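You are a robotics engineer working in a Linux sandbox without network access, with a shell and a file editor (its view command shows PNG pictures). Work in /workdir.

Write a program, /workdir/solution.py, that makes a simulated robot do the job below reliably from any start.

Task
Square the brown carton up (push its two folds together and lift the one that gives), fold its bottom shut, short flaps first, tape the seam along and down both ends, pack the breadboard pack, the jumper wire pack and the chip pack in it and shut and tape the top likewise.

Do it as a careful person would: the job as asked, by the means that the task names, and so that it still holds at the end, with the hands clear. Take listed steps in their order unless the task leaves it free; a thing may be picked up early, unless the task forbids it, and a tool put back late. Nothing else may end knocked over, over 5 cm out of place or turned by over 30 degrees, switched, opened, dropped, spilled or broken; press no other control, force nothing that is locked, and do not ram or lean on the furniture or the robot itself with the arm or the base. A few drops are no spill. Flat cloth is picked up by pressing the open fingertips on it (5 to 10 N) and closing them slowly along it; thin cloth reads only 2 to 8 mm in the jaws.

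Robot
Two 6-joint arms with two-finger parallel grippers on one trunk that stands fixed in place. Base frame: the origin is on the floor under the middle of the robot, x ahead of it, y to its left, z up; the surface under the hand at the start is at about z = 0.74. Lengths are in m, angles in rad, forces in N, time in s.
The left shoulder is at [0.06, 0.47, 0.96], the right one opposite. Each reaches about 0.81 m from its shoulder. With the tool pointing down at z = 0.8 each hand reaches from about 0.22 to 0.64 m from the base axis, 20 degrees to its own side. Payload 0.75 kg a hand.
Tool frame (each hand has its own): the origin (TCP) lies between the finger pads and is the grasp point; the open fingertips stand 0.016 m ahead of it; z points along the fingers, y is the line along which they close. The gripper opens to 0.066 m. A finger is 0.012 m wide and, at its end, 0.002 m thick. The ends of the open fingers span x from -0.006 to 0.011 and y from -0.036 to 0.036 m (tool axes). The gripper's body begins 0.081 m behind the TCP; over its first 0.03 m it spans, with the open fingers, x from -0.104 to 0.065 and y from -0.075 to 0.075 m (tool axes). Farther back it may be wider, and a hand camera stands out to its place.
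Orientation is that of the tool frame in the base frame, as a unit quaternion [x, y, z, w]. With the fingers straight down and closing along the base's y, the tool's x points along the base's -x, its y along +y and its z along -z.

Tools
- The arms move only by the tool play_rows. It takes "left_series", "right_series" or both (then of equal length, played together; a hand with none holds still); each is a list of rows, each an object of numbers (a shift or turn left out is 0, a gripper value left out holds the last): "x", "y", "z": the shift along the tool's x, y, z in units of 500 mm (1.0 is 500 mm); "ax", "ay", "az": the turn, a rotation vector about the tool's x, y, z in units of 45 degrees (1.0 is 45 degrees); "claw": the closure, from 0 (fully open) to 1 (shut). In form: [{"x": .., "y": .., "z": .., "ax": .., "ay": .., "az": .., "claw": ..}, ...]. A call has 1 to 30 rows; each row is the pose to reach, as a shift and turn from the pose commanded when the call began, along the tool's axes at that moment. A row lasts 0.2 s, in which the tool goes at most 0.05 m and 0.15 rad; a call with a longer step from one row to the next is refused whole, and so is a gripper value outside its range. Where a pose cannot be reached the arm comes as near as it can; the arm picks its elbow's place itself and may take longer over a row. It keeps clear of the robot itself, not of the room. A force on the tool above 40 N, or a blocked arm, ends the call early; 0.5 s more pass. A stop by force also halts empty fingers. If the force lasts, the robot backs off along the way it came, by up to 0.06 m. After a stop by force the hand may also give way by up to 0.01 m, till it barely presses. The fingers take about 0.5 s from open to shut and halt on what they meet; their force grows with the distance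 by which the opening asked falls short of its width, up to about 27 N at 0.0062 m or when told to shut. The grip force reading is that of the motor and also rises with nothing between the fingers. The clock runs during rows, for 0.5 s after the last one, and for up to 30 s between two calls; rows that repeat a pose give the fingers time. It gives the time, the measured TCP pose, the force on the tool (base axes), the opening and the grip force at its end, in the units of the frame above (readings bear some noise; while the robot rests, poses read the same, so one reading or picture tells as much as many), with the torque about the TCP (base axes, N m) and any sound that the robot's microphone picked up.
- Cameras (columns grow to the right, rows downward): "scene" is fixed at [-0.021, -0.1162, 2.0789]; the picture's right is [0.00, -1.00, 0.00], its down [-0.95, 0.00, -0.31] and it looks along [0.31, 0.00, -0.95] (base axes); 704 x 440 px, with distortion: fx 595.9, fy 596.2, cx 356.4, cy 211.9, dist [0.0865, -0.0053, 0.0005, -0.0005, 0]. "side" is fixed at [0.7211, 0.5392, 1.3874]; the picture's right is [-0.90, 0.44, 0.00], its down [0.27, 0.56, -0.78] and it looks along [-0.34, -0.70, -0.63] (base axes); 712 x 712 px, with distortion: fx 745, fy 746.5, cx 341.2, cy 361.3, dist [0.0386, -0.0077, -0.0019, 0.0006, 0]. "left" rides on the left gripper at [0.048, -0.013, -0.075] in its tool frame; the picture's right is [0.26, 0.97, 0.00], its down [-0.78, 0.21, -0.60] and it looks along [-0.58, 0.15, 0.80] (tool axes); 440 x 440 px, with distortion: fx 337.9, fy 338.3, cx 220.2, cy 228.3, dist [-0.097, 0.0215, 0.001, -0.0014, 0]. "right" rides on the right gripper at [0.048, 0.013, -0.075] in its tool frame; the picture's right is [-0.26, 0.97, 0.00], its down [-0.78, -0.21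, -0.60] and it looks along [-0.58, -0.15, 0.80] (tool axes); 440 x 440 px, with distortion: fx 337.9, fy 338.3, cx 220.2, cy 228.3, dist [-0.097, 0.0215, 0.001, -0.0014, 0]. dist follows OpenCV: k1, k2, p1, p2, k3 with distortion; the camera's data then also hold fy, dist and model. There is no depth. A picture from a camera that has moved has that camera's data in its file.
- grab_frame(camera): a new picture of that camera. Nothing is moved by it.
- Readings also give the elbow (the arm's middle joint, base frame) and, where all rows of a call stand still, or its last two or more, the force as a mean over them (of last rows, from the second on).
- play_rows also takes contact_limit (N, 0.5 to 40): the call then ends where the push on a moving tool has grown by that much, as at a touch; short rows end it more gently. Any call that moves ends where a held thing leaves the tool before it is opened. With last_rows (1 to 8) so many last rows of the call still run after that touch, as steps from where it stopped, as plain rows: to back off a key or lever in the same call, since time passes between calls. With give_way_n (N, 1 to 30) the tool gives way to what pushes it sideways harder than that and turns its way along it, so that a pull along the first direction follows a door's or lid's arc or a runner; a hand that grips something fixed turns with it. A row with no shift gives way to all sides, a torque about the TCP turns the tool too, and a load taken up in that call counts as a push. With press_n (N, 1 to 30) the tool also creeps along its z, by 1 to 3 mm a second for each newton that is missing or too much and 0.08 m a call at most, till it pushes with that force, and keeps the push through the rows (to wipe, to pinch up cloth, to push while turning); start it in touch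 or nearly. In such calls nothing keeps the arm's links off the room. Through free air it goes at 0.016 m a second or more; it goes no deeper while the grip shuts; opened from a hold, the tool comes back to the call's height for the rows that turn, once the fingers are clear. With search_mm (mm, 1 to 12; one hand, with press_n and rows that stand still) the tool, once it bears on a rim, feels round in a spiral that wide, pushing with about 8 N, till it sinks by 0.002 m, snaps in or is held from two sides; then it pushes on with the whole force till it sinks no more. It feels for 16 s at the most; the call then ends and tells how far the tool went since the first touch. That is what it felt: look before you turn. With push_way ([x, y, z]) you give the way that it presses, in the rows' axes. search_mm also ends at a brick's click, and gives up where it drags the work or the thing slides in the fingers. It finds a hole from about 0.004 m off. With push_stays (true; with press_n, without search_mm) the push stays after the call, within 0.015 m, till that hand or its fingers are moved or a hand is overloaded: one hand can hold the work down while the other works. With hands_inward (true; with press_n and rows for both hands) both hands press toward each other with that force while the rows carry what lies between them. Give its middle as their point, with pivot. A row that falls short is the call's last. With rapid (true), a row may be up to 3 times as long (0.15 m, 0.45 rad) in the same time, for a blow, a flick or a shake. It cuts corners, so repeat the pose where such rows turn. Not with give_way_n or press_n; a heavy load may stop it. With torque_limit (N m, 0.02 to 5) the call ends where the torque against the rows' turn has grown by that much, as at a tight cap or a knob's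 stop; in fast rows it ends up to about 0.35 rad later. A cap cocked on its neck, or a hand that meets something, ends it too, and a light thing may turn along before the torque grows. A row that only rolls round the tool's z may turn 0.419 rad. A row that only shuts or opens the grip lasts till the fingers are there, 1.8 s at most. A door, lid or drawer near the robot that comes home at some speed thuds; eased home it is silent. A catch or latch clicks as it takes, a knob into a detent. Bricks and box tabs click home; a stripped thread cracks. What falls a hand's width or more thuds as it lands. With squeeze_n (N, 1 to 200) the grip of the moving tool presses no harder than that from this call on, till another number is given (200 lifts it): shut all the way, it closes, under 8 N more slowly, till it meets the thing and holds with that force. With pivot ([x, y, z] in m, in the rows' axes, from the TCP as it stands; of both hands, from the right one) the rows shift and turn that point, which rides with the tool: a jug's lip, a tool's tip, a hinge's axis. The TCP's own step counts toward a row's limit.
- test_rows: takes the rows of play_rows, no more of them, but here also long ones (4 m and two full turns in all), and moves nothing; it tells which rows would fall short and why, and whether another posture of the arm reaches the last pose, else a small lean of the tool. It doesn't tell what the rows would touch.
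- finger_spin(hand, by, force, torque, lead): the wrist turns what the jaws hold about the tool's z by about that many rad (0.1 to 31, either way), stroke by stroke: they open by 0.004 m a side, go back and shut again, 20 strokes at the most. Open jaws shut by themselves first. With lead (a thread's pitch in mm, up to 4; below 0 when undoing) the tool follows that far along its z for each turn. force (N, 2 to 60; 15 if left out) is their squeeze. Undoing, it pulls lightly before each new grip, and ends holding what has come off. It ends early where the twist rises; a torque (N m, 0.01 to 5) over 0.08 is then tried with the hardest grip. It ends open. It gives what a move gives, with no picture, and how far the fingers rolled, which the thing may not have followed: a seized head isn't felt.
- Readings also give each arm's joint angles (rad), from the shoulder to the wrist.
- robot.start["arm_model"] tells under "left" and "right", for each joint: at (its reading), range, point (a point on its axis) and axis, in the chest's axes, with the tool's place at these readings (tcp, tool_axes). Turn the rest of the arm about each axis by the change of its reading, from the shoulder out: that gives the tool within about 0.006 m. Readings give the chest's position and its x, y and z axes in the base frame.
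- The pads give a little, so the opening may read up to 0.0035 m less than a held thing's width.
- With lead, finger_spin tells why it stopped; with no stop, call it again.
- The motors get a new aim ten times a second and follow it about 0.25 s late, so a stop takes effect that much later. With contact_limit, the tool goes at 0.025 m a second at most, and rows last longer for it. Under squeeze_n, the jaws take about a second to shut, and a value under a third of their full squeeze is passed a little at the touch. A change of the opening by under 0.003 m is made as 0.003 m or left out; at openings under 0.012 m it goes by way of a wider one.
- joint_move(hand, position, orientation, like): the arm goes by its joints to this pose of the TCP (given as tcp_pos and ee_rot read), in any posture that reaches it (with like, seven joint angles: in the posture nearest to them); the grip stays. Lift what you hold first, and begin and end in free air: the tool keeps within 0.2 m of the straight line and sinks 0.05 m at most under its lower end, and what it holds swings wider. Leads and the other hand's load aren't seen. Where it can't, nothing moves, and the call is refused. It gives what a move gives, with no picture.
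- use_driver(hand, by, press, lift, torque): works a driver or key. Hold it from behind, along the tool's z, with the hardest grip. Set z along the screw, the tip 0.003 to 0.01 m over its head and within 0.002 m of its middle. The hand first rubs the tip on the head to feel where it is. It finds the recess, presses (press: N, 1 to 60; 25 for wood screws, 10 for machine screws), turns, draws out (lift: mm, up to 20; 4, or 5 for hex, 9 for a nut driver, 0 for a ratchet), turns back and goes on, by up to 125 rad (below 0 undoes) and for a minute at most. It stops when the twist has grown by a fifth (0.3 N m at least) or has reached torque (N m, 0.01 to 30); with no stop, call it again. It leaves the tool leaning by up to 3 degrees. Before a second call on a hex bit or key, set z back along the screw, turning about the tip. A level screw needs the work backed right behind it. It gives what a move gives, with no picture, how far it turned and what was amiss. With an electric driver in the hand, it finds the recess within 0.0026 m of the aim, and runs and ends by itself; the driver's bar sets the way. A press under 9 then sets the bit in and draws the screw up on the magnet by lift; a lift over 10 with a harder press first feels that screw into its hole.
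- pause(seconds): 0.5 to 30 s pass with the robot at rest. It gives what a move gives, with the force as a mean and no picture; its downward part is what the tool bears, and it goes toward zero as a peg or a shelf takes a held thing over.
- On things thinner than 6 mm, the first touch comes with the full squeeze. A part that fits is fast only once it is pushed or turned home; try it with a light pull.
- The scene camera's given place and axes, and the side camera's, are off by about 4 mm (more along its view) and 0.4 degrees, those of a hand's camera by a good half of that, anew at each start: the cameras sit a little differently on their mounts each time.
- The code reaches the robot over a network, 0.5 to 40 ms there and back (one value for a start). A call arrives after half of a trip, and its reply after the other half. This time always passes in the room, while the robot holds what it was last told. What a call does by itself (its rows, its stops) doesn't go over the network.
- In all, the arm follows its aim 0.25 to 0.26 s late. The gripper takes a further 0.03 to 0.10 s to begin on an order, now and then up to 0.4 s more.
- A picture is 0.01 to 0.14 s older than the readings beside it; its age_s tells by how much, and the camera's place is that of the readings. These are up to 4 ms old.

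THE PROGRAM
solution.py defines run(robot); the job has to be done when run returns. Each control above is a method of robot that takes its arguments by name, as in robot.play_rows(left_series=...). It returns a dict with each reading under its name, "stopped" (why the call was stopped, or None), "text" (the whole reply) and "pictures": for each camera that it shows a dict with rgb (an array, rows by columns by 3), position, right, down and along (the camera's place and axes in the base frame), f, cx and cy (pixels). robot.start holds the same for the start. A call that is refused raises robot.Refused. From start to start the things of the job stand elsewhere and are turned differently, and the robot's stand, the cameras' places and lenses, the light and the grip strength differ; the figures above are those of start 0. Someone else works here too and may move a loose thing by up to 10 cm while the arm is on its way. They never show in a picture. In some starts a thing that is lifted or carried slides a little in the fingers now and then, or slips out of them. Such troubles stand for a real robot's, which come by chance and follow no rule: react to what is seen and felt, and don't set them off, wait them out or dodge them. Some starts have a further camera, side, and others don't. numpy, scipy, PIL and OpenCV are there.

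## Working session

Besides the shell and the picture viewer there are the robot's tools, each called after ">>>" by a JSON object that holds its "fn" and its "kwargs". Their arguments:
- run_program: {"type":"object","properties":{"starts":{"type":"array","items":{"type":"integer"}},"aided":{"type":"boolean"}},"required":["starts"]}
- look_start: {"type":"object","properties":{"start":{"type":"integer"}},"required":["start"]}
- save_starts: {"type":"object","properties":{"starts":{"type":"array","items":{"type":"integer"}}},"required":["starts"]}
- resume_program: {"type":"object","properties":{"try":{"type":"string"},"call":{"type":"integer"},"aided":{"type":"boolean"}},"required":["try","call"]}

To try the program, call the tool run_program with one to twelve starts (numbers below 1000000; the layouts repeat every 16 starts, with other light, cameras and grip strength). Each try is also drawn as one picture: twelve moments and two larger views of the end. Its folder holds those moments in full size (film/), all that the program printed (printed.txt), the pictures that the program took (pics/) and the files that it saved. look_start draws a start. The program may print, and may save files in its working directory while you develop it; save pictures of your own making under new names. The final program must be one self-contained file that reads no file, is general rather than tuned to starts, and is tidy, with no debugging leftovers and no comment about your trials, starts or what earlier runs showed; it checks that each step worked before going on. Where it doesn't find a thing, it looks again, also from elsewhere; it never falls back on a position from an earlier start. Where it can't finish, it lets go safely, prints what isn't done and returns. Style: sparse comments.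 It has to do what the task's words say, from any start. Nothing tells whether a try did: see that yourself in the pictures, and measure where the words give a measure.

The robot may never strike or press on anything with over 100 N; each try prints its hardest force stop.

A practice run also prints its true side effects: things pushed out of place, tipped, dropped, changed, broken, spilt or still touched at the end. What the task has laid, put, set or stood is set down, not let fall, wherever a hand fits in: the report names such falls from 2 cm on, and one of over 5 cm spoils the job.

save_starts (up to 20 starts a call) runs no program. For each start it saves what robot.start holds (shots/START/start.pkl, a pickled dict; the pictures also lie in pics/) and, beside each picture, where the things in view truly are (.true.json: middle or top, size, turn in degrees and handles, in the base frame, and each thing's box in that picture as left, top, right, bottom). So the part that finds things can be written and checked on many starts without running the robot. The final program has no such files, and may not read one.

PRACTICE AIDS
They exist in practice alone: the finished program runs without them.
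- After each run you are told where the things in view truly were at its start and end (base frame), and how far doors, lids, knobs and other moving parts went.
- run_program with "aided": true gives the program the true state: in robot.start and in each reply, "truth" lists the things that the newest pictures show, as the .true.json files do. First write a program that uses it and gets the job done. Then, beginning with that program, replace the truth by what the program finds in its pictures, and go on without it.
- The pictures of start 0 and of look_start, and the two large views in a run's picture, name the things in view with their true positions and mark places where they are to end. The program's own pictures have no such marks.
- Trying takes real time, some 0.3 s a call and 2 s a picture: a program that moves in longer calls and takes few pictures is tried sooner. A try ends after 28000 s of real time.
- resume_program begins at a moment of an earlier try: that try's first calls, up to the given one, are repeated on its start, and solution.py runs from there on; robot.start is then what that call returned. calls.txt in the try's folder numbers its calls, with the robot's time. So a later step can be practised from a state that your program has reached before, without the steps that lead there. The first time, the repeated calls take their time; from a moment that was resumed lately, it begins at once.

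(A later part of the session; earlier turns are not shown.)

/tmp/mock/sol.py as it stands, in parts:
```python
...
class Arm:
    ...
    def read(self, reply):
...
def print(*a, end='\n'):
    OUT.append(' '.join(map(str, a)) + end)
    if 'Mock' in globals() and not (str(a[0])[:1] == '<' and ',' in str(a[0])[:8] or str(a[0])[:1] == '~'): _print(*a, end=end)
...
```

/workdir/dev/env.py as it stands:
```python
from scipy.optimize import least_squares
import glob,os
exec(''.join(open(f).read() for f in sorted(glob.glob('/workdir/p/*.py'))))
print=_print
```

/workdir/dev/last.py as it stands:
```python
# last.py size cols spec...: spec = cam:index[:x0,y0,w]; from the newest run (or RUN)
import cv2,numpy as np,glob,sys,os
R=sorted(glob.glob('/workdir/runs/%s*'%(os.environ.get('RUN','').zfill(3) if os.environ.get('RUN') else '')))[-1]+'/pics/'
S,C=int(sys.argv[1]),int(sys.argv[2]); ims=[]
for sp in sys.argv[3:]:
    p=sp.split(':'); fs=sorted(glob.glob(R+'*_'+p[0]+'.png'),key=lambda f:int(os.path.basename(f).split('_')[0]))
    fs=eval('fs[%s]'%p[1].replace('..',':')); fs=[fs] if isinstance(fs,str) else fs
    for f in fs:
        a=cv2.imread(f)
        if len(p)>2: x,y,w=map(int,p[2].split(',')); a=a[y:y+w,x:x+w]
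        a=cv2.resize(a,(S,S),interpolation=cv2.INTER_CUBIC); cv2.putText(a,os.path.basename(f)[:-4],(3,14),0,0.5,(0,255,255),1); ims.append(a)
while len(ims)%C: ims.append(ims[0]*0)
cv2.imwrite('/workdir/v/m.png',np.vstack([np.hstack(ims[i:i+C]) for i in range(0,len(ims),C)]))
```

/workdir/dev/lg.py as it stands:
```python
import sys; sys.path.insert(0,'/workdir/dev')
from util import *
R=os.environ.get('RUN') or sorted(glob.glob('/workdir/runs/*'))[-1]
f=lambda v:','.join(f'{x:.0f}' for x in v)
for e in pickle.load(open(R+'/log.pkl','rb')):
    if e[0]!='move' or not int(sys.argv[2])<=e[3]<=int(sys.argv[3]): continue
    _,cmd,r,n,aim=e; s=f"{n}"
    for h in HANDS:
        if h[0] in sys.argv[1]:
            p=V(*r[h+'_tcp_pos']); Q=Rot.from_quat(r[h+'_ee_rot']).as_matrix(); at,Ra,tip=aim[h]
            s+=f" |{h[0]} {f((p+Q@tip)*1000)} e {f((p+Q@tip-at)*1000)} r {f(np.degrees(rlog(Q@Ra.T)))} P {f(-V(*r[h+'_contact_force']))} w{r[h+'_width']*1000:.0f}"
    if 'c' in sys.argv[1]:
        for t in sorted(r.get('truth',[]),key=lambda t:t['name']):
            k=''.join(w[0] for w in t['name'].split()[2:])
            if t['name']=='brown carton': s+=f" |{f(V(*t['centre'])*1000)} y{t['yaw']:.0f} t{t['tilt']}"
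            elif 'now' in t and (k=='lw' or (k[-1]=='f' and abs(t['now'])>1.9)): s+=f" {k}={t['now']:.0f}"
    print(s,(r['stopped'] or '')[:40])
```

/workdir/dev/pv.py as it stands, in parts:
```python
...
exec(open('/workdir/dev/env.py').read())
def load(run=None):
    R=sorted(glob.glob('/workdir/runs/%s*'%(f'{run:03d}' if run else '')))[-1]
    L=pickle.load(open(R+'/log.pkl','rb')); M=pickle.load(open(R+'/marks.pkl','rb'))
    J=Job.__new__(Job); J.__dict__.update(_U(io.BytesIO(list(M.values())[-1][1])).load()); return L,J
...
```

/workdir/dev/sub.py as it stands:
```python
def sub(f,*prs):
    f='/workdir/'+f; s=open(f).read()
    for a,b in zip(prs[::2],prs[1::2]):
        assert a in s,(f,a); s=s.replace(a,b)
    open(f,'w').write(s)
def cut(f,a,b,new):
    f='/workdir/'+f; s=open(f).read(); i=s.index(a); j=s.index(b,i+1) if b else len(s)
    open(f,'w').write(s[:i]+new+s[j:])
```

```bash
cd /workdir; cat > dev/rp.py <<'E'
import glob,os
def rp(run=None):
    """'64.16' or '64' or None -> run folder"""
    run=run or os.environ.get('RUN')
    if not run: return sorted(glob.glob('/workdir/runs/*'),key=os.path.getmtime)[-1]
    r,_,s=str(run).partition('.')
    return sorted(glob.glob('/workdir/runs/%03d_start%s'%(int(r),s or '*')))[-1]
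E
python3 - <<'E'
exec(open('dev/sub.py').read())
sub('mk',"R=glob.glob(f'/workdir/runs/{int(a[1]):03d}_*')[0];","exec(open('/workdir/dev/rp.py').read()); R=rp(a[1]);")
sub('dev/pv.py',"    R=sorted(glob.glob('/workdir/runs/%s*'%(f'{run:03d}' if run else '')))[-1]","    R=rp(run)","def load(","exec(open('/workdir/dev/rp.py').read())\ndef load(")
sub('dev/last.py',"R=sorted(glob.glob('/workdir/runs/%s*'%(os.environ.get('RUN','').zfill(3) if os.environ.get('RUN') else '')))[-1]+'/pics/'","exec(open('/workdir/dev/rp.py').read()); R=rp()+'/pics/'")
sub('dev/lg.py',"R=os.environ.get('RUN') or sorted(glob.glob('/workdir/runs/*'))[-1]","exec(open('/workdir/dev/rp.py').read()); R=rp()")
E
RUN=64.16 python3 dev/lg.py r 258 280; sed -n 262,278p runs/064_start16/calls.txt | cut -c1-200; ls runs/064_start16/pics | tr '\n' ' ' | tail -c 900
```

```text
260 |r 370,-460,946 e 4,-1,3 r 1,0,-1 P 0,-1,-0 w66 
262 |r 378,-420,1061 e -2,-0,1 r 1,1,-0 P -3,1,-1 w66 
263 |r 384,-508,809 e 2,-6,-2 r 0,1,-2 P -0,0,-1 w66 
266 |r 385,-510,775 e 3,-9,-3 r 0,1,-2 P 1,-1,-1 w66 
267 |r 384,-511,762 e 2,-10,-4 r 0,1,-2 P 4,1,-6 w66 
268 |r 383,-508,762 e 1,-7,-4 r 0,1,-1 P -2,1,-0 w66 
269 |r 380,-507,762 e -2,-6,-4 r 0,1,-2 P -1,-0,3 w66 
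270 |r 381,-509,762 e -1,-8,-4 r -0,1,-2 P 2,0,1 w66 
271 |r 383,-509,763 e 1,-7,-3 r 0,1,-2 P 2,0,-4 w66 
272 |r 384,-509,763 e 2,-8,-3 r 0,1,-2 P 2,-1,-2 w22 
273 |r 381,-510,807 e -1,-9,-4 r -0,2,-1 P -2,1,6 w22 
274 |r 419,-496,941 e 39,-76,-119 r -6,1,-17 P -0,1,-2 w0 stopped in row 6 (right hand): the held 
275 |r 420,-495,994 e 1,-3,5 r 1,-0,-1 P 1,-0,2 w0 
276 |r 418,-494,1044 e -1,-2,5 r 1,-0,-1 P -1,0,1 w0 
277 |r 418,-494,1045 e -1,-2,6 r 1,-0,-1 P -0,-0,1 w0 
278 |r 418,-494,1045 e -0,-2,6 r 2,-0,-1 P -0,-0,2 w0 
279 |r 418,-495,1046 e -0,-2,6 r 2,-0,-1 P -1,-0,1 w0 
280 |r 239,-450,1054 e -180,43,14 r 6,40,-7 P -1,1,1 w0 
262 373.2 s play_rows
263 375.7 s play_rows
264 375.8 s grab_frame
265 375.8 s grab_frame
266 376.8 s play_rows
267 378.0 s play_rows
268 378.8 s play_rows
269 379.6 s play_rows
270 380.3 s play_rows
271 381.0 s play_rows
272 383.1 s play_rows
273 384.4 s play_rows
274 386.6 s play_rows
275 388.0 s play_rows
276 389.1 s play_rows
277 390.4 s play_rows
278 391.6 s play_rows
ight.png 198_scene.json 198_scene.png 200_scene.json 200_scene.png 221_scene.json 221_scene.png 223_left.json 223_left.png 224_right.json 224_right.png 226_scene.json 226_scene.png 228_scene.json 228_scene.png 240_scene.json 240_scene.png 242_left.json 242_left.png 243_right.json 243_right.png 245_scene.json 245_scene.png 247_scene.json 247_scene.png 285_right.json 285_right.png 287_scene.json 287_scene.png 288_scene.json 288_scene.png 290_right.json 290_right.png 293_scene.json 293_scene.png 294_right.json 294_right.png 313_scene.json 313_scene.png 315_left.json 315_left.png 316_right.json 316_right.png 318_scene.json 318_scene.png 320_scene.json 320_scene.png 342_scene.json 342_scene.png 344_left.json 344_left.png 345_right.json 345_right.png 347_scene.json 347_scene.png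 349_scene.json 349_scene.png 382_right.json 382_right.png 385_scene.json 385_scene.png 386_scene.json 386_scene.png 
```

View /workdir/runs/064_start16/film.png

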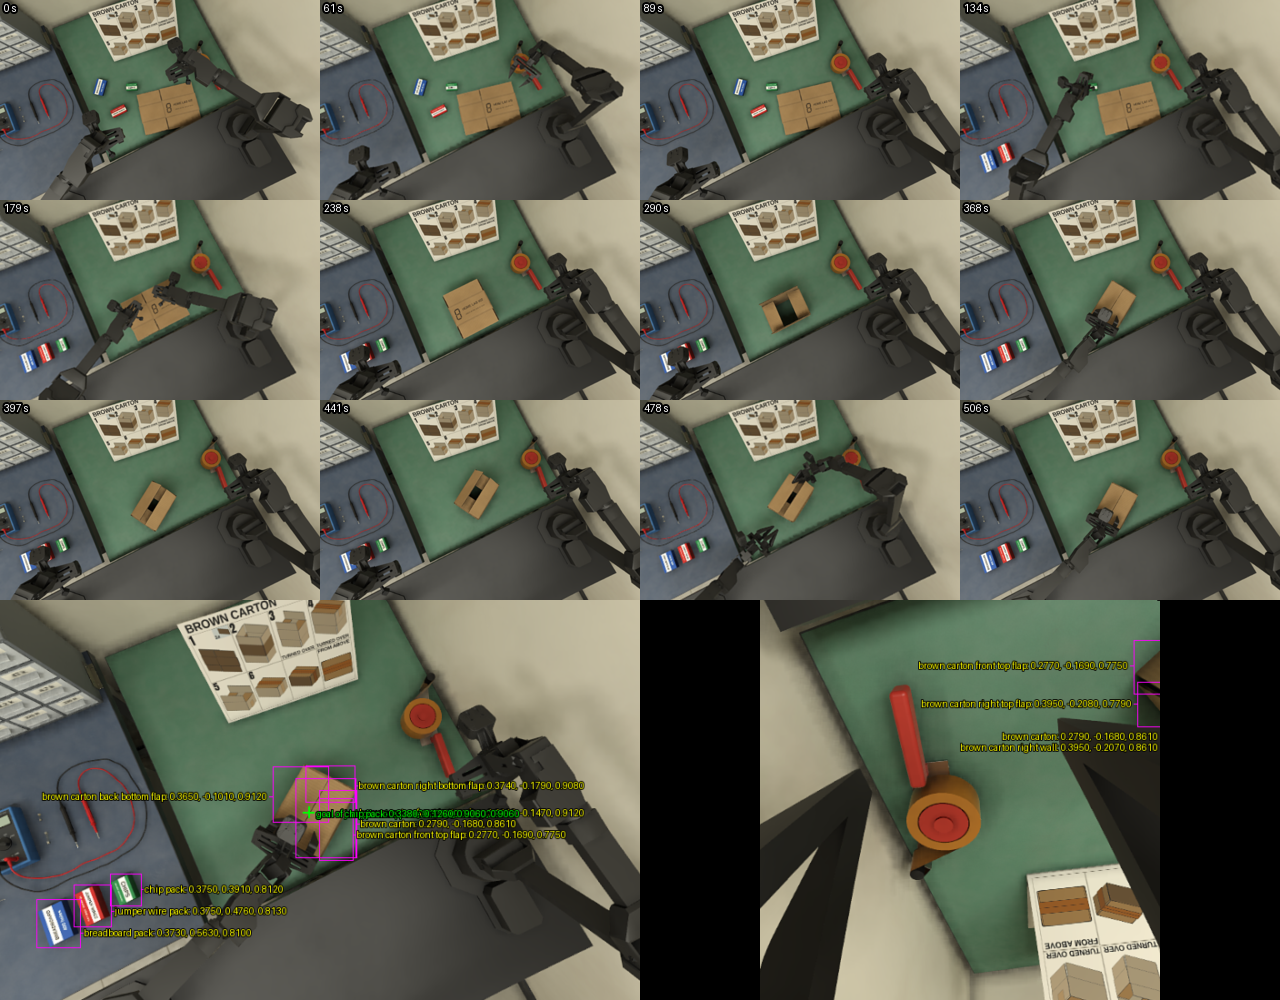

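```bash
cd /workdir; python3 - <<'E'
import pickle,numpy as np
for s in (16,17,18,19):
    L=pickle.load(open(f'runs/064_start{s}/log.pkl','rb'))
    g=[(e[3],e[2]['right_grip_force'],e[2]['right_width']) for e in L if e[0]=='move' and 0.018<e[2]['right_width']<0.03 and e[2]['right_grip_force']>5]
    print(s,len(g),np.round(np.percentile([x[1] for x in g],[0,50,100]),1),np.round(np.percentile([x[2] for x in g],[0,50,100]),4))
    last=None
    for e in L:
        T=e[5] if e[0]=='pic' else e[2].get('truth')
        for t in T or []:
            if 'gun' in t['name'] and t['centre'][2]<0.78:
                k=(tuple(np.round(t['centre'],3)),round(t['yaw']),t['tilt'])
                if k!=last: print('   ',e[1] if e[0]=='pic' else e[3],*k); last=k
E
cat runs/064_start19/dev.txt | cut -c1-170
```

```text
16 2 [32.2 32.8 33.3] [0.0218 0.0218 0.0218]
    1 (np.float64(0.428), np.float64(-0.483), np.float64(0.769)) 2 0
    268 (np.float64(0.427), np.float64(-0.483), np.float64(0.769)) 1 0
    269 (np.float64(0.427), np.float64(-0.484), np.float64(0.769)) 1 0
    272 (np.float64(0.428), np.float64(-0.485), np.float64(0.769)) 1 0
    274 (np.float64(0.423), np.float64(-0.542), np.float64(0.769)) -9 0
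17 36 [32.2 33.  33.7] [0.0218 0.0218 0.0221]
    1 (np.float64(0.521), np.float64(-0.516), np.float64(0.769)) 12 0
    305 (np.float64(0.521), np.float64(-0.517), np.float64(0.769)) 12 0
    306 (np.float64(0.521), np.float64(-0.517), np.float64(0.769)) 11 0
    307 (np.float64(0.522), np.float64(-0.516), np.float64(0.769)) 12 0
    308 (np.float64(0.521), np.float64(-0.517), np.float64(0.769)) 12 0
    309 (np.float64(0.521), np.float64(-0.518), np.float64(0.769)) 12 0
    344 (np.float64(0.525), np.float64(-0.518), np.float64(0.773)) 12 1
    345 (np.float64(0.526), np.float64(-0.518), np.float64(0.769)) 13 0
18 154 [32.3 33.  33.7] [0.0216 0.022  0.0227]
    1 (np.float64(0.414), np.float64(-0.511), np.float64(0.769)) 10 0
    266 (np.float64(0.413), np.float64(-0.512), np.float64(0.769)) 11 0
    302 (np.float64(0.42), np.float64(-0.512), np.float64(0.77)) 10 0
    303 (np.float64(0.42), np.float64(-0.513), np.float64(0.769)) 10 0
    327 (np.float64(0.42), np.float64(-0.514), np.float64(0.769)) 10 0
    328 (np.float64(0.42), np.float64(-0.514), np.float64(0.769)) 9 0
    329 (np.float64(0.42), np.float64(-0.514), np.float64(0.769)) 10 0
    330 (np.float64(0.421), np.float64(-0.516), np.float64(0.769)) 11 0
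    370 (np.float64(0.431), np.float64(-0.516), np.float64(0.774)) 11 3
    371 (np.float64(0.433), np.float64(-0.517), np.float64(0.769)) 10 0
    395 (np.float64(0.433), np.float64(-0.517), np.float64(0.769)) 9 0
    396 (np.float64(0.433), np.float64(-0.518), np.float64(0.769)) 9 0
    399 (np.float64(0.432), np.float64(-0.518), np.float64(0.769)) 9 0
    434 (np.float64(0.435), np.float64(-0.519), np.float64(0.777)) 10 4
    435 (np.float64(0.437), np.float64(-0.52), np.float64(0.769)) 10 0
    703 (np.float64(0.436), np.float64(-0.52), np.float64(0.769)) 9 0
    706 (np.float64(0.437), np.float64(-0.522), np.float64(0.769)) 10 0
    743 (np.float64(0.44), np.float64(-0.524), np.float64(0.771)) 9 1
    744 (np.float64(0.442), np.float64(-0.525), np.float64(0.769)) 9 0
19 187 [32.2 33.  33.7] [0.0215 0.0217 0.0222]
    2 (np.float64(0.522), np.float64(-0.421), np.float64(0.769)) 34 0
    269 (np.float64(0.521), np.float64(-0.422), np.float64(0.769)) 34 0
    304 (np.float64(0.53), np.float64(-0.42), np.float64(0.771)) 34 1
    305 (np.float64(0.53), np.float64(-0.421), np.float64(0.769)) 34 0
    332 (np.float64(0.532), np.float64(-0.422), np.float64(0.769)) 35 0
    371 (np.float64(0.536), np.float64(-0.423), np.float64(0.771)) 33 1
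    372 (np.float64(0.536), np.float64(-0.423), np.float64(0.769)) 33 0
    658 (np.float64(0.536), np.float64(-0.423), np.float64(0.769)) 32 0
    697 (np.float64(0.539), np.float64(-0.426), np.float64(0.771)) 32 1
    698 (np.float64(0.539), np.float64(-0.427), np.float64(0.769)) 32 0
    722 (np.float64(0.54), np.float64(-0.427), np.float64(0.769)) 33 0
    757 (np.float64(0.545), np.float64(-0.429), np.float64(0.771)) 32 1
    758 (np.float64(0.545), np.float64(-0.43), np.float64(0.769)) 32 0
    785 (np.float64(0.545), np.float64(-0.431), np.float64(0.769)) 32 0
    820 (np.float64(0.55), np.float64(-0.433), np.float64(0.771)) 31 2
    821 (np.float64(0.55), np.float64(-0.432), np.float64(0.769)) 30 0
    847 (np.float64(0.551), np.float64(-0.433), np.float64(0.769)) 31 0
    849 (np.float64(0.417), np.float64(-0.586), np.float64(0.769)) 5 0
== cal 0
cal 0,0,-0,-0,2,1 1,-0,-0,-1,2,1
== park 45
<pick@61> jump 394,121,753 3 0,0 ('2,1,6', 0)
<pick@82> chip 333,101,752 81 180,0 ('1,-3,7', 0)
<pick@98> brea 525,144,750 1 0,0 ('2,-0,8', 1)
== square 107
drag 2 116
<pop@147> lw=28 | 348,-42,742 y-89 t0 | L 349,57,748 e -0,0,-0 P 0,-11,-3 | R 355,-265,814 e 0,0,0 P -1,11,-2 
    85:1730 85:1731 85:1731 85:1732 n785 0.93
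[side] 361,-73 y3 s85  T0.00 err 2,-1,-1 <@171> lw=84 | 359,-72,742 y-86 t0 
== stand 171
    1,1,2,2:2169 1,1,2,89:2435 1,83,2,2:2572 1,84,2,99:2797 n741 0.87
[bottom] 340,-80 y-1 s89 1,1,2,2 T0.00 err 1,-0,-1 <@198> lw=89 | 267,-79,861 y-90 t90 
== short 198
    1,68,2,66:1959 3,67,1,72:1992 1,67,2,0:2401 0,-9,2,67:2505 n729 0.85
[bottom] 336,-76 y-1 s92 1,68,2,66 T0.00 err 1,2,-1 <@217> lbf=68 lw=87 rbf=66 | 263,-74,861 y-90 t90 
== close 217
    90,90,85,90:664 38,80,36,80:866 2,70,-1,70:1146 38,75,-2,75:1152 n346 1.00
[bottom] 348,-128 y34 s91 90,90,85,90 T0.00 err -1,0,-0 <@255> bbf=90 btf=4 fbf=90 ftf=-3 lbf=90 lw=91 rbf=90 | 290,-169,861 y-56 t90 
<-146,-49,18@274> ro 1,-147,-43 sl -1,-0,-1 e 3,-1,8 P -1,1,3 | 1,0,-1 34
<-124,-48,11@275> ro 0,-128,-47 sl -1,0,-0 e 0,-2,2 P -0,-1,6 | 1,0,-1 34
~<-116,-48,10@276> ro 0,-117,-47 sl -1,-0,0 e 2,4,2 P -1,4,4 | 1,0,-1 34
<-116,-29,12@277> ro -1,-116,-31 sl 0,-0,0 e -1,4,-1 P -1,2,5 | 1,0,-1 34
<-116,-10,14@278> ro -0,-115,-12 sl -1,-0,0 e 1,5,-1 P -0,3,6 | 1,0,-1 34
<-118,22,18@279> ro 1,-129,26 sl 1,-0,-0 e 1,-8,5 P 2,1,6 | 1,0,-1 34
<-96,22,18@280> ro 0,-101,21 sl 0,-0,1 e 0,-1,0 P 1,1,6 | 1,0,-1 34
snap~<-96,12,16@281> ro -1,-94,12 sl 0,-0,0 e -2,5,-0 P -2,-1,-5 | 2,-0,-1 34
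~<-45,12,14@282> ro 2,-53,12 sl 1,0,-0 e 1,-5,-0 P 1,3,-5 | 2,-0,-1 34
~~~<30,12,16@287> ro -1,25,12 sl -2,-0,0 e 0,-2,-1 P 1,3,-4 | 0,3,-1 33
~~<98,12,24@288> ro 1,92,12 sl 1,-0,0 e 1,-2,-1 P 2,3,-4 | 0,3,-1 33
<112,16,50@289> ro -6,107,18 sl -1,-1,0 e -4,-1,-1 P 2,4,5 | 0,3,-1 33
<120,-4,70@290> ro -2,119,-3 sl -0,0,-1 e -3,1,1 P 3,6,4 | 0,3,-1 33
<120,-11,70@291> ro -1,119,-9 sl -1,-0,-1 e -1,1,1 P 3,4,5 | 0,3,-1 33
~<116,-11,70@292> ro -0,119,-15 sl 0,-0,-2 e -0,2,-1 P 1,-6,2 | 0,3,-1 33
~<116,-32,67@293> ro -3,119,-41 sl -0,-0,-2 e -1,0,-5 P -0,-6,5 | 0,3,-1 33
<116,-52,62@294> ro -2,119,-59 sl -0,-1,-3 e -1,-1,-1 P -4,-12,5 | 0,3,-1 33
<130,-47,60@295> ro 2,131,-47 sl -0,-0,-3 e 3,-3,4 P 2,4,4 | 0,3,-1 33
<144,-20,50@296> ro -1,146,-31 sl -1,-0,-3 e -0,-3,-6 P -4,-7,4 | 0,3,-1 33
<144,20,36@297> ro 1,150,16 sl -0,-1,-2 e 2,2,-2 P -4,-5,3 | 0,3,-1 33
snap<144,70,15@298> ro -1,154,72 sl -0,-1,-3 e 0,5,2 P -3,-4,2 | 0,3,-1 33
    91,90,88,90:1366 35,80,35,80:1588 35,75,12,74:1781 7,70,12,70:2020 n627 0.96
[bottom] 346,-115 y32 s90 91,90,88,90 T0.83 err 1,0,-1 <@314> bbf=90 fbf=90 lbf=90 lw=91 rbf=90 | 285,-156,861 y-57 t90 
<-146,-49,18@337> ro 5,-151,-42 sl -1,0,0 e 3,-2,7 P -1,0,2 | -3,1,-1 33
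<-124,-48,11@338> ro 5,-124,-48 sl 1,1,-1 e 1,0,1 P -1,-1,5 | -3,1,-1 33
<-116,-48,10@339> ro 4,-115,-47 sl -0,1,0 e 0,4,1 P -1,3,5 | -3,1,-1 33
<-113,-48,10@340> ro 4,-115,-46 sl -0,1,0 e 1,2,2 P -1,4,4 | -3,1,-1 33
<-110,-48,10@341> ro 4,-114,-48 sl 2,1,0 e -1,-0,1 P 1,4,4 | -3,1,-1 33
<-107,-48,10@342> ro 5,-115,-48 sl 1,1,0 e 2,-4,1 P 1,5,4 | -3,1,-1 33
~<-104,-48,10@343> ro 4,-114,-49 sl -1,1,1 e 0,-5,-1 P 1,6,4 | -3,1,-1 33
~<-104,-29,12@344> ro 4,-114,-33 sl 1,2,2 e -3,-2,-3 P -1,5,7 | -3,1,-1 33
~<-104,-10,14@345> ro 7,-114,-11 sl 1,2,2 e -0,-0,-2 P -1,4,6 | -3,1,-1 33
<-118,22,18@346> ro 8,-120,25 sl -0,2,1 e 1,5,3 P -0,0,6 | -3,1,-1 33
<-96,22,18@347> ro 7,-100,23 sl -0,2,1 e -1,1,1 P 3,1,6 | -3,1,-1 33
~<-96,12,16@348> ro 6,-97,13 sl 1,2,1 e -0,4,0 P -2,-0,-5 | -3,1,-1 33
~<-45,12,14@349> ro 6,-55,12 sl 1,1,0 e 1,-6,-0 P 1,3,-6 | -3,1,-1 33
~~<30,12,16@354> ro 2,22,12 sl -1,1,1 e -0,-3,-1 P 1,2,-5 | -4,5,-1 34
~~<98,12,24@355> ro 2,91,12 sl -1,1,1 e 0,-0,-2 P 1,3,-3 | -4,5,-1 34
<112,16,50@356> ro -1,107,16 sl -0,1,-0 e -4,-2,-1 P 3,5,5 | -4,5,-1 34
<120,-4,70@357> ro 2,120,0 sl -0,1,-0 e -3,2,3 P 3,3,4 | -4,5,-1 34
<120,-11,70@358> ro 4,122,-12 sl -1,1,-1 e -1,3,-1 P 1,1,4 | -4,5,-1 34
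~<116,-11,70@359> ro 2,122,-28 sl -1,1,-4 e -1,-0,-8 P -3,-12,5 | -4,5,-1 34
<116,-32,67@360> ro 4,120,-35 sl 0,1,-4 e 0,-1,4 P 3,-0,4 | -4,5,-1 34
~<116,-52,62@361> ro 4,121,-58 sl -0,1,-4 e 2,-1,3 P 3,1,5 | -4,5,-1 34
<130,-47,60@362> ro 4,130,-62 sl 0,1,-4 e 1,-7,-7 P -3,-5,5 | -4,5,-1 34
<144,-20,50@363> ro 6,156,-28 sl 0,1,-5 e 2,2,-0 P -1,-0,4 | -4,5,-1 34
<144,20,36@364> ro 4,153,12 sl 1,1,-4 e -0,0,-3 P -1,-1,4 | -4,5,-1 34
snap<144,70,15@365> ro 3,157,72 sl -0,1,-4 e -1,4,2 P -3,-3,2 | -4,5,-1 34
    92,90,90,90:1345 34,80,36,80:1480 34,75,-5,73:2109 13,70,-2,70:2254 n624 0.96
[bottom] 342,-105 y34 s90 92,90,90,90 T1.00 err 2,-1,-1 <@381> bbf=90 fbf=90 lbf=90 lw=91 rbf=90 | 282,-146,861 y-55 t90 
== flip 381
    90,90,90,90:1755 28,80,36,78:1922 27,75,-10,74:2775 1,75,-7,70:3157 n708 0.86
[bottom] 338,-81 y-2 s88 90,90,90,90 T1.00 err 3,-2,-1 <@402> bbf=90 fbf=90 lbf=90 lw=91 rbf=90 | 263,-79,861 y-91 t90 
    2,3,1,70:2311 2,3,1,-11:2348 2,70,1,-3:2639 2,70,1,70:2849 n763 0.88
[top] 371,-80 y0 s89 2,3,1,70 T0.00 err 1,-1,-1 <@436> lbf=90 lw=91 | 442,-79,792 y-89 t90 
== load 436
    3,-0,0,5:1841 2,1,1,70:1911 2,70,1,70:2387 2,70,1,-0:2405 n717 0.92
[top] 371,12 y0 s90 3,-0,0,5 T0.00 err 2,2,-1 <@457> bbf=90 lbf=90 lw=91 | 441,10,792 y-89 t90 
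<pick@463> brea 374,562,810 180 -180,-22 ('29,-0,5', 0)
thudSTOP@465 stopped in row 4 (left hand): the held thing left the tool; the comman
Trying again: a move was stopped: stopped in row 4 (left hand): the held thing left the tool; the commanded pose is now the measured one.
!!@465 a move was stopped: stopped in row 4 (left hand): the held thing left the tool; the commanded pose is now the measured one [('<lambda>', 1568), ('stow', 962), ('sw
    3,-1,-0,0:1811 2,1,1,70:1906 2,70,1,0:2337 2,70,1,70:2380 n735 0.89
[top] 372,13 y0 s90 3,-1,-0,0 T0.00 err 3,3,-1 <@476> bbf=90 lbf=90 lw=91 | 441,10,792 y-89 t90 
<pick@483> brea 406,523,810 179 False False
<pick@483> brea 406,523,810 179 False False
drag 1 491
    2,1,1,5:1850 2,1,1,70:1973 2,70,1,4:2271 2,70,1,70:2408 n734 0.92
[top] 371,11 y0 s90 2,1,1,5 T0.00 err 2,1,-1 <@502> bbf=90 lbf=90 lw=91 | 441,10,792 y-89 t90 
<pick@512> brea 377,564,810 6 0,-22 ('28,1,6', 0)
    1,-1,0,-0:1947 -0,1,1,70:2051 -1,70,2,2:2508 -0,70,2,70:2717 n717 0.91
[top] 371,13 y0 s91 1,-1,0,-0 T0.00 err 3,3,-1 <@529> bbf=90 lbf=90 lw=91 | 440,10,792 y-89 t90 
<pick@537> jump 374,471,813 -1 0,-17 ('25,1,8', 0)
    1,-1,0,0:2152 -0,1,1,70:2221 -0,70,1,-0:2692 -0,70,1,70:2696 n756 0.88
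[top] 371,12 y0 s90 1,-1,0,0 T0.00 err 4,2,-1 <@557> bbf=90 lbf=90 lw=91 | 440,10,792 y-89 t90 
<pick@564> chip 375,390,812 180 -180,-17 ('21,1,9', 0)
    1,1,1,5:1944 0,1,1,70:2055 -0,70,2,3:2494 0,70,1,70:2596 n728 0.94
[top] 371,11 y0 s91 1,1,1,5 T0.00 err 3,1,-1 <@583> bbf=90 lbf=90 lw=91 | 440,10,792 y-89 t90 
== short2 587
    2,70,0,70:1751 2,75,-0,75:1753 2,70,0,-2:1921 1,-16,1,70:2221 n698 0.94
[top] 363,12 y-0 s90 2,70,0,70 T0.00 err 3,1,-0 <@606> bbf=90 fbf=90 lbf=90 ltf=67 lw=91 rtf=66 | 432,10,792 y-90 t90 
== close2 606
    90,90,90,90:827 30,80,25,80:961 29,77,-1,77:1168 -4,70,-2,70:1422 n407 0.98
[top] 330,-161 y30 s89 90,90,90,90 T0.00 err 1,1,1 <@648> bbf=90 btf=90 fbf=90 ftf=90 lbf=90 ltf=90 lw=91 rbf=90 rtf=90 | 393,-128,792 y-61 t90 
<-146,-49,18@666> ro 5,-150,-40 sl -0,1,-1 e 3,-4,7 P -0,-0,3 | -1,-0,0 29
<-124,-48,11@667> ro 5,-125,-44 sl -0,1,-0 e 3,-0,2 P -2,1,4 | -1,-0,0 29
~<-116,-48,10@668> ro -1,-116,-47 sl -1,0,0 e -0,2,-0 P -2,4,4 | -1,-0,0 29
<-116,-29,12@669> ro 3,-118,-28 sl 1,1,1 e 0,2,0 P -0,5,6 | -1,-0,0 29
<-116,-10,14@670> ro 3,-115,-8 sl -0,1,0 e 1,2,1 P -0,5,5 | -1,-0,0 29
<-118,22,18@671> ro 3,-126,26 sl 0,1,0 e 1,-5,3 P -0,0,6 | -1,-0,0 29
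<-96,22,18@672> ro 0,-99,23 sl -1,1,-0 e -1,-2,-1 P 2,1,5 | -1,-0,0 29
snap~<-96,12,16@673> ro -1,-93,12 sl -2,0,0 e -1,5,-2 P -2,-1,-4 | -0,-1,0 29
~<-45,12,14@674> ro 1,-50,12 sl -1,0,-0 e 0,-3,-2 P 2,2,-3 | -0,-1,0 29
~~<30,12,16@679> ro 1,26,12 sl -0,0,0 e -1,0,-2 P 2,2,-2 | -1,0,0 29
~~<98,12,24@680> ro -1,97,12 sl 0,0,-0 e -3,-0,-3 P 1,3,-2 | -1,0,0 29
<112,16,50@681> ro 1,106,20 sl -0,1,-0 e -1,-5,3 P 1,5,4 | -1,0,0 29
<120,-4,70@682> ro 1,117,0 sl -0,1,-0 e -1,-3,2 P 2,6,3 | -1,0,0 29
<120,-11,70@683> ro 1,118,-15 sl -0,1,-1 e -1,-3,-5 P -2,-8,5 | -1,0,0 29
<116,-11,70@684> ro 1,117,-10 sl -1,0,-1 e 1,-1,2 P 2,1,4 | -1,0,0 29
~<113,-11,70@685> ro -1,117,-16 sl 0,-0,-2 e 0,0,-1 P -2,-11,5 | -1,0,0 29
<113,-32,67@686> ro -6,117,-34 sl 0,-1,-2 e -1,-0,1 P -3,-10,5 | -1,0,0 29
~snap~<113,-52,62@687> ro -4,116,-54 sl 0,-1,-2 e -0,-1,0 P -3,-10,5 | -1,0,0 29
<130,-47,60@688> ro -3,139,-46 sl 1,-1,-2 e 1,4,3 P 2,4,3 | -1,0,0 29
<144,-20,50@689> ro -2,146,-28 sl 1,-1,-3 e 1,-4,-5 P -2,-6,4 | -1,0,0 29
<144,20,36@690> ro -1,153,17 sl 1,-1,-3 e 1,2,-3 P -2,-4,5 | -1,0,0 29
snap<144,70,15@691> ro -1,156,75 sl 1,-1,-3 e 1,5,2 P -2,-3,4 | -1,0,0 29
    90,90,82,90:1769 18,80,32,80:1994 29,75,5,72:2191 -4,75,1,76:2721 n718 0.90
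[top] 330,-148 y30 s89 90,90,82,90 T0.83 err 2,0,-0 <@707> bbf=90 btf=90 ftf=90 ltf=90 lw=91 rtf=90 | 391,-113,792 y-60 t90 
<-146,-49,18@727> ro 15,-148,-42 sl 0,2,-1 e 4,-3,6 P -1,-1,2 | -2,1,0 30
<-124,-48,11@728> ro 12,-125,-45 sl 1,2,-0 e 1,-1,2 P -2,-1,3 | -2,1,0 30
~<-116,-48,10@729> ro 8,-117,-47 sl -1,2,0 e -1,2,0 P 3,4,5 | -2,1,0 30
<-116,-29,12@730> ro 13,-116,-28 sl 1,2,0 e 2,3,-0 P -2,4,6 | -3,0,0 30
<-116,-10,14@731> ro 9,-115,-9 sl -1,2,0 e -2,3,0 P -0,4,5 | -3,0,0 30
<-118,22,18@732> ro 11,-126,27 sl -0,2,0 e 2,-6,4 P -0,1,7 | -3,0,0 30
<-96,22,18@733> ro 11,-102,23 sl -0,2,0 e 1,-3,-0 P 2,1,5 | -3,0,0 30
snap~<-96,12,16@734> ro 8,-95,13 sl -0,2,1 e -2,4,-1 P -3,-0,-5 | -3,0,0 30
~<-45,12,14@735> ro 11,-48,14 sl 0,2,-0 e 0,-1,-0 P 1,2,-4 | -3,0,0 30
~~<30,12,16@740> ro 10,24,13 sl 0,2,0 e -0,-4,-1 P 2,1,-3 | -2,4,0 31
~~<98,12,24@741> ro 9,95,12 sl 0,2,0 e -2,-1,-2 P 0,4,-3 | -2,4,0 31
<112,16,50@742> ro 8,108,18 sl -0,2,-0 e -3,-4,0 P 2,4,5 | -2,4,0 31
<120,-4,70@743> ro 9,119,3 sl -0,2,0 e -2,-1,3 P 3,5,2 | -2,4,0 31
<120,-11,70@744> ro 9,121,-9 sl -1,2,-0 e 0,1,-0 P 1,0,3 | -2,4,0 31
~<116,-11,70@745> ro 9,121,-23 sl -1,2,-3 e -2,1,-7 P -4,-12,6 | -2,4,0 31
<116,-32,67@746> ro 9,121,-37 sl -0,2,-3 e -0,-0,0 P -3,-11,5 | -2,4,0 31
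~snap~<116,-52,62@747> ro 7,121,-59 sl -0,2,-3 e -1,-1,-1 P -2,-12,5 | -2,4,0 31
<130,-47,60@748> ro 12,132,-47 sl 0,2,-3 e 3,-3,4 P 2,4,4 | -2,4,0 31
<144,-20,50@749> ro 10,149,-30 sl -1,2,-3 e 1,-2,-6 P -2,-6,5 | -2,4,0 31
<144,20,36@750> ro 10,153,16 sl 0,2,-3 e 1,1,-2 P -2,-5,4 | -2,4,0 31
snap<144,70,15@751> ro 10,157,74 sl -2,2,-3 e 1,5,2 P -3,-4,3 | -2,4,0 31
    89,90,90,90:1408 18,80,28,80:1606 18,75,-9,75:2206 0,70,-8,70:2277 n715 0.93
[top] 326,-133 y32 s94 89,90,90,90 T0.83 err 2,-0,0 <@767> bbf=90 btf=90 ftf=90 ltf=90 lw=91 rtf=90 | 386,-96,792 y-58 t90 
<-146,-49,18@790> ro 3,-151,-41 sl -1,-0,-0 e 3,-4,7 P 0,0,3 | -2,0,0 32
<-124,-48,11@791> ro 1,-127,-47 sl -0,-0,0 e 1,-1,1 P -3,-0,3 | -2,0,0 32
~<-116,-48,10@792> ro 0,-114,-48 sl -2,0,0 e 1,5,0 P -2,3,5 | -2,0,0 32
<-116,-29,12@793> ro -0,-114,-29 sl -1,0,1 e 0,6,0 P -1,3,6 | -2,0,0 32
<-116,-10,14@794> ro 5,-115,-9 sl 1,0,1 e 2,6,0 P -1,2,6 | -2,0,0 32
<-118,22,18@795> ro 3,-125,27 sl 0,0,-0 e 1,-6,4 P -2,1,7 | -2,0,0 32
<-96,22,18@796> ro 2,-100,24 sl -0,0,0 e 1,-2,1 P 2,1,5 | -2,0,0 32
snap~<-96,12,16@797> ro -1,-96,12 sl 0,0,-0 e -2,1,-0 P -2,0,-5 | -2,0,0 32
~<-45,12,14@798> ro -1,-50,12 sl -1,-1,0 e 2,-2,-1 P 1,3,-5 | -2,0,0 32
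~~~<30,12,16@803> ro -2,26,13 sl -1,-1,1 e -1,-0,-1 P 1,2,-3 | -2,4,0 32
~~<98,12,24@804> ro -1,95,12 sl -1,-1,-0 e 0,-1,-2 P 1,2,-3 | -2,4,0 32
<112,16,50@805> ro -5,106,18 sl -0,-1,0 e -5,-4,-0 P 2,4,4 | -2,4,0 32
<120,-4,70@806> ro -1,118,1 sl -0,-0,-0 e -1,-1,3 P 3,5,3 | -2,4,0 32
<120,-11,70@807> ro -1,120,-8 sl -1,-0,-0 e -1,1,1 P 1,3,4 | -2,4,0 32
~<116,-11,70@808> ro -2,120,-15 sl -1,-0,-1 e -1,2,-3 P 3,1,3 | -2,4,0 32
~<116,-32,67@809> ro -4,120,-43 sl -0,-1,-3 e -1,-2,-5 P -3,-12,5 | -2,4,0 32
snap~<116,-52,62@810> ro -2,119,-57 sl 0,-1,-3 e 1,-3,1 P -2,-8,4 | -2,4,0 32
<130,-47,60@811> ro -3,138,-49 sl -0,-1,-4 e 1,-0,4 P 2,5,4 | -2,4,0 32
<144,-20,50@812> ro -3,148,-31 sl -0,-1,-3 e 0,-3,-8 P -3,-7,6 | -2,4,0 32
<144,20,36@813> ro -1,153,17 sl -0,-1,-3 e 1,1,-2 P -2,-5,3 | -2,4,0 32
snap<144,70,15@814> ro 1,155,74 sl 1,-1,-3 e 2,5,2 P -3,-4,2 | -2,4,0 32
    90,90,90,90:1327 17,80,33,80:1510 1,-17,15,71:2091 16,75,-25,81:2335 n693 0.95
[top] 324,-123 y33 s94 90,90,90,90 T0.83 err 3,-1,0 <@830> btf=90 ftf=90 ltf=90 lw=91 rtf=90 | 382,-84,792 y-57 t90 
thudSTOP@849 stopped in row 17 (right hand): the held thing left the tool; the comm
Trying again: a move was stopped: stopped in row 17 (right hand): the held thing left the tool; the commanded pose is now the measured one.
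!!@849 a move was stopped: stopped in row 17 (right hand): the held thing left the tool; the commanded pose is now the measured one [('seal', 1469), ('tape', 1431), ('tak
    88,90,90,90:1418 17,80,28,80:1628 -2,70,11,70:2197 1,-20,12,70:2399 n803 0.98
[top] 324,-123 y33 s93 88,90,90,90 T0.83 err 3,0,-0 <@863> btf=90 ftf=90 ltf=90 lw=91 rtf=90 | 382,-85,792 y-57 t90 
EXC Trouble('the tape does not cover the seam and both ends') [('<lambda>', 1665), ('close', 1545), ('until', 1513)] call 863
```

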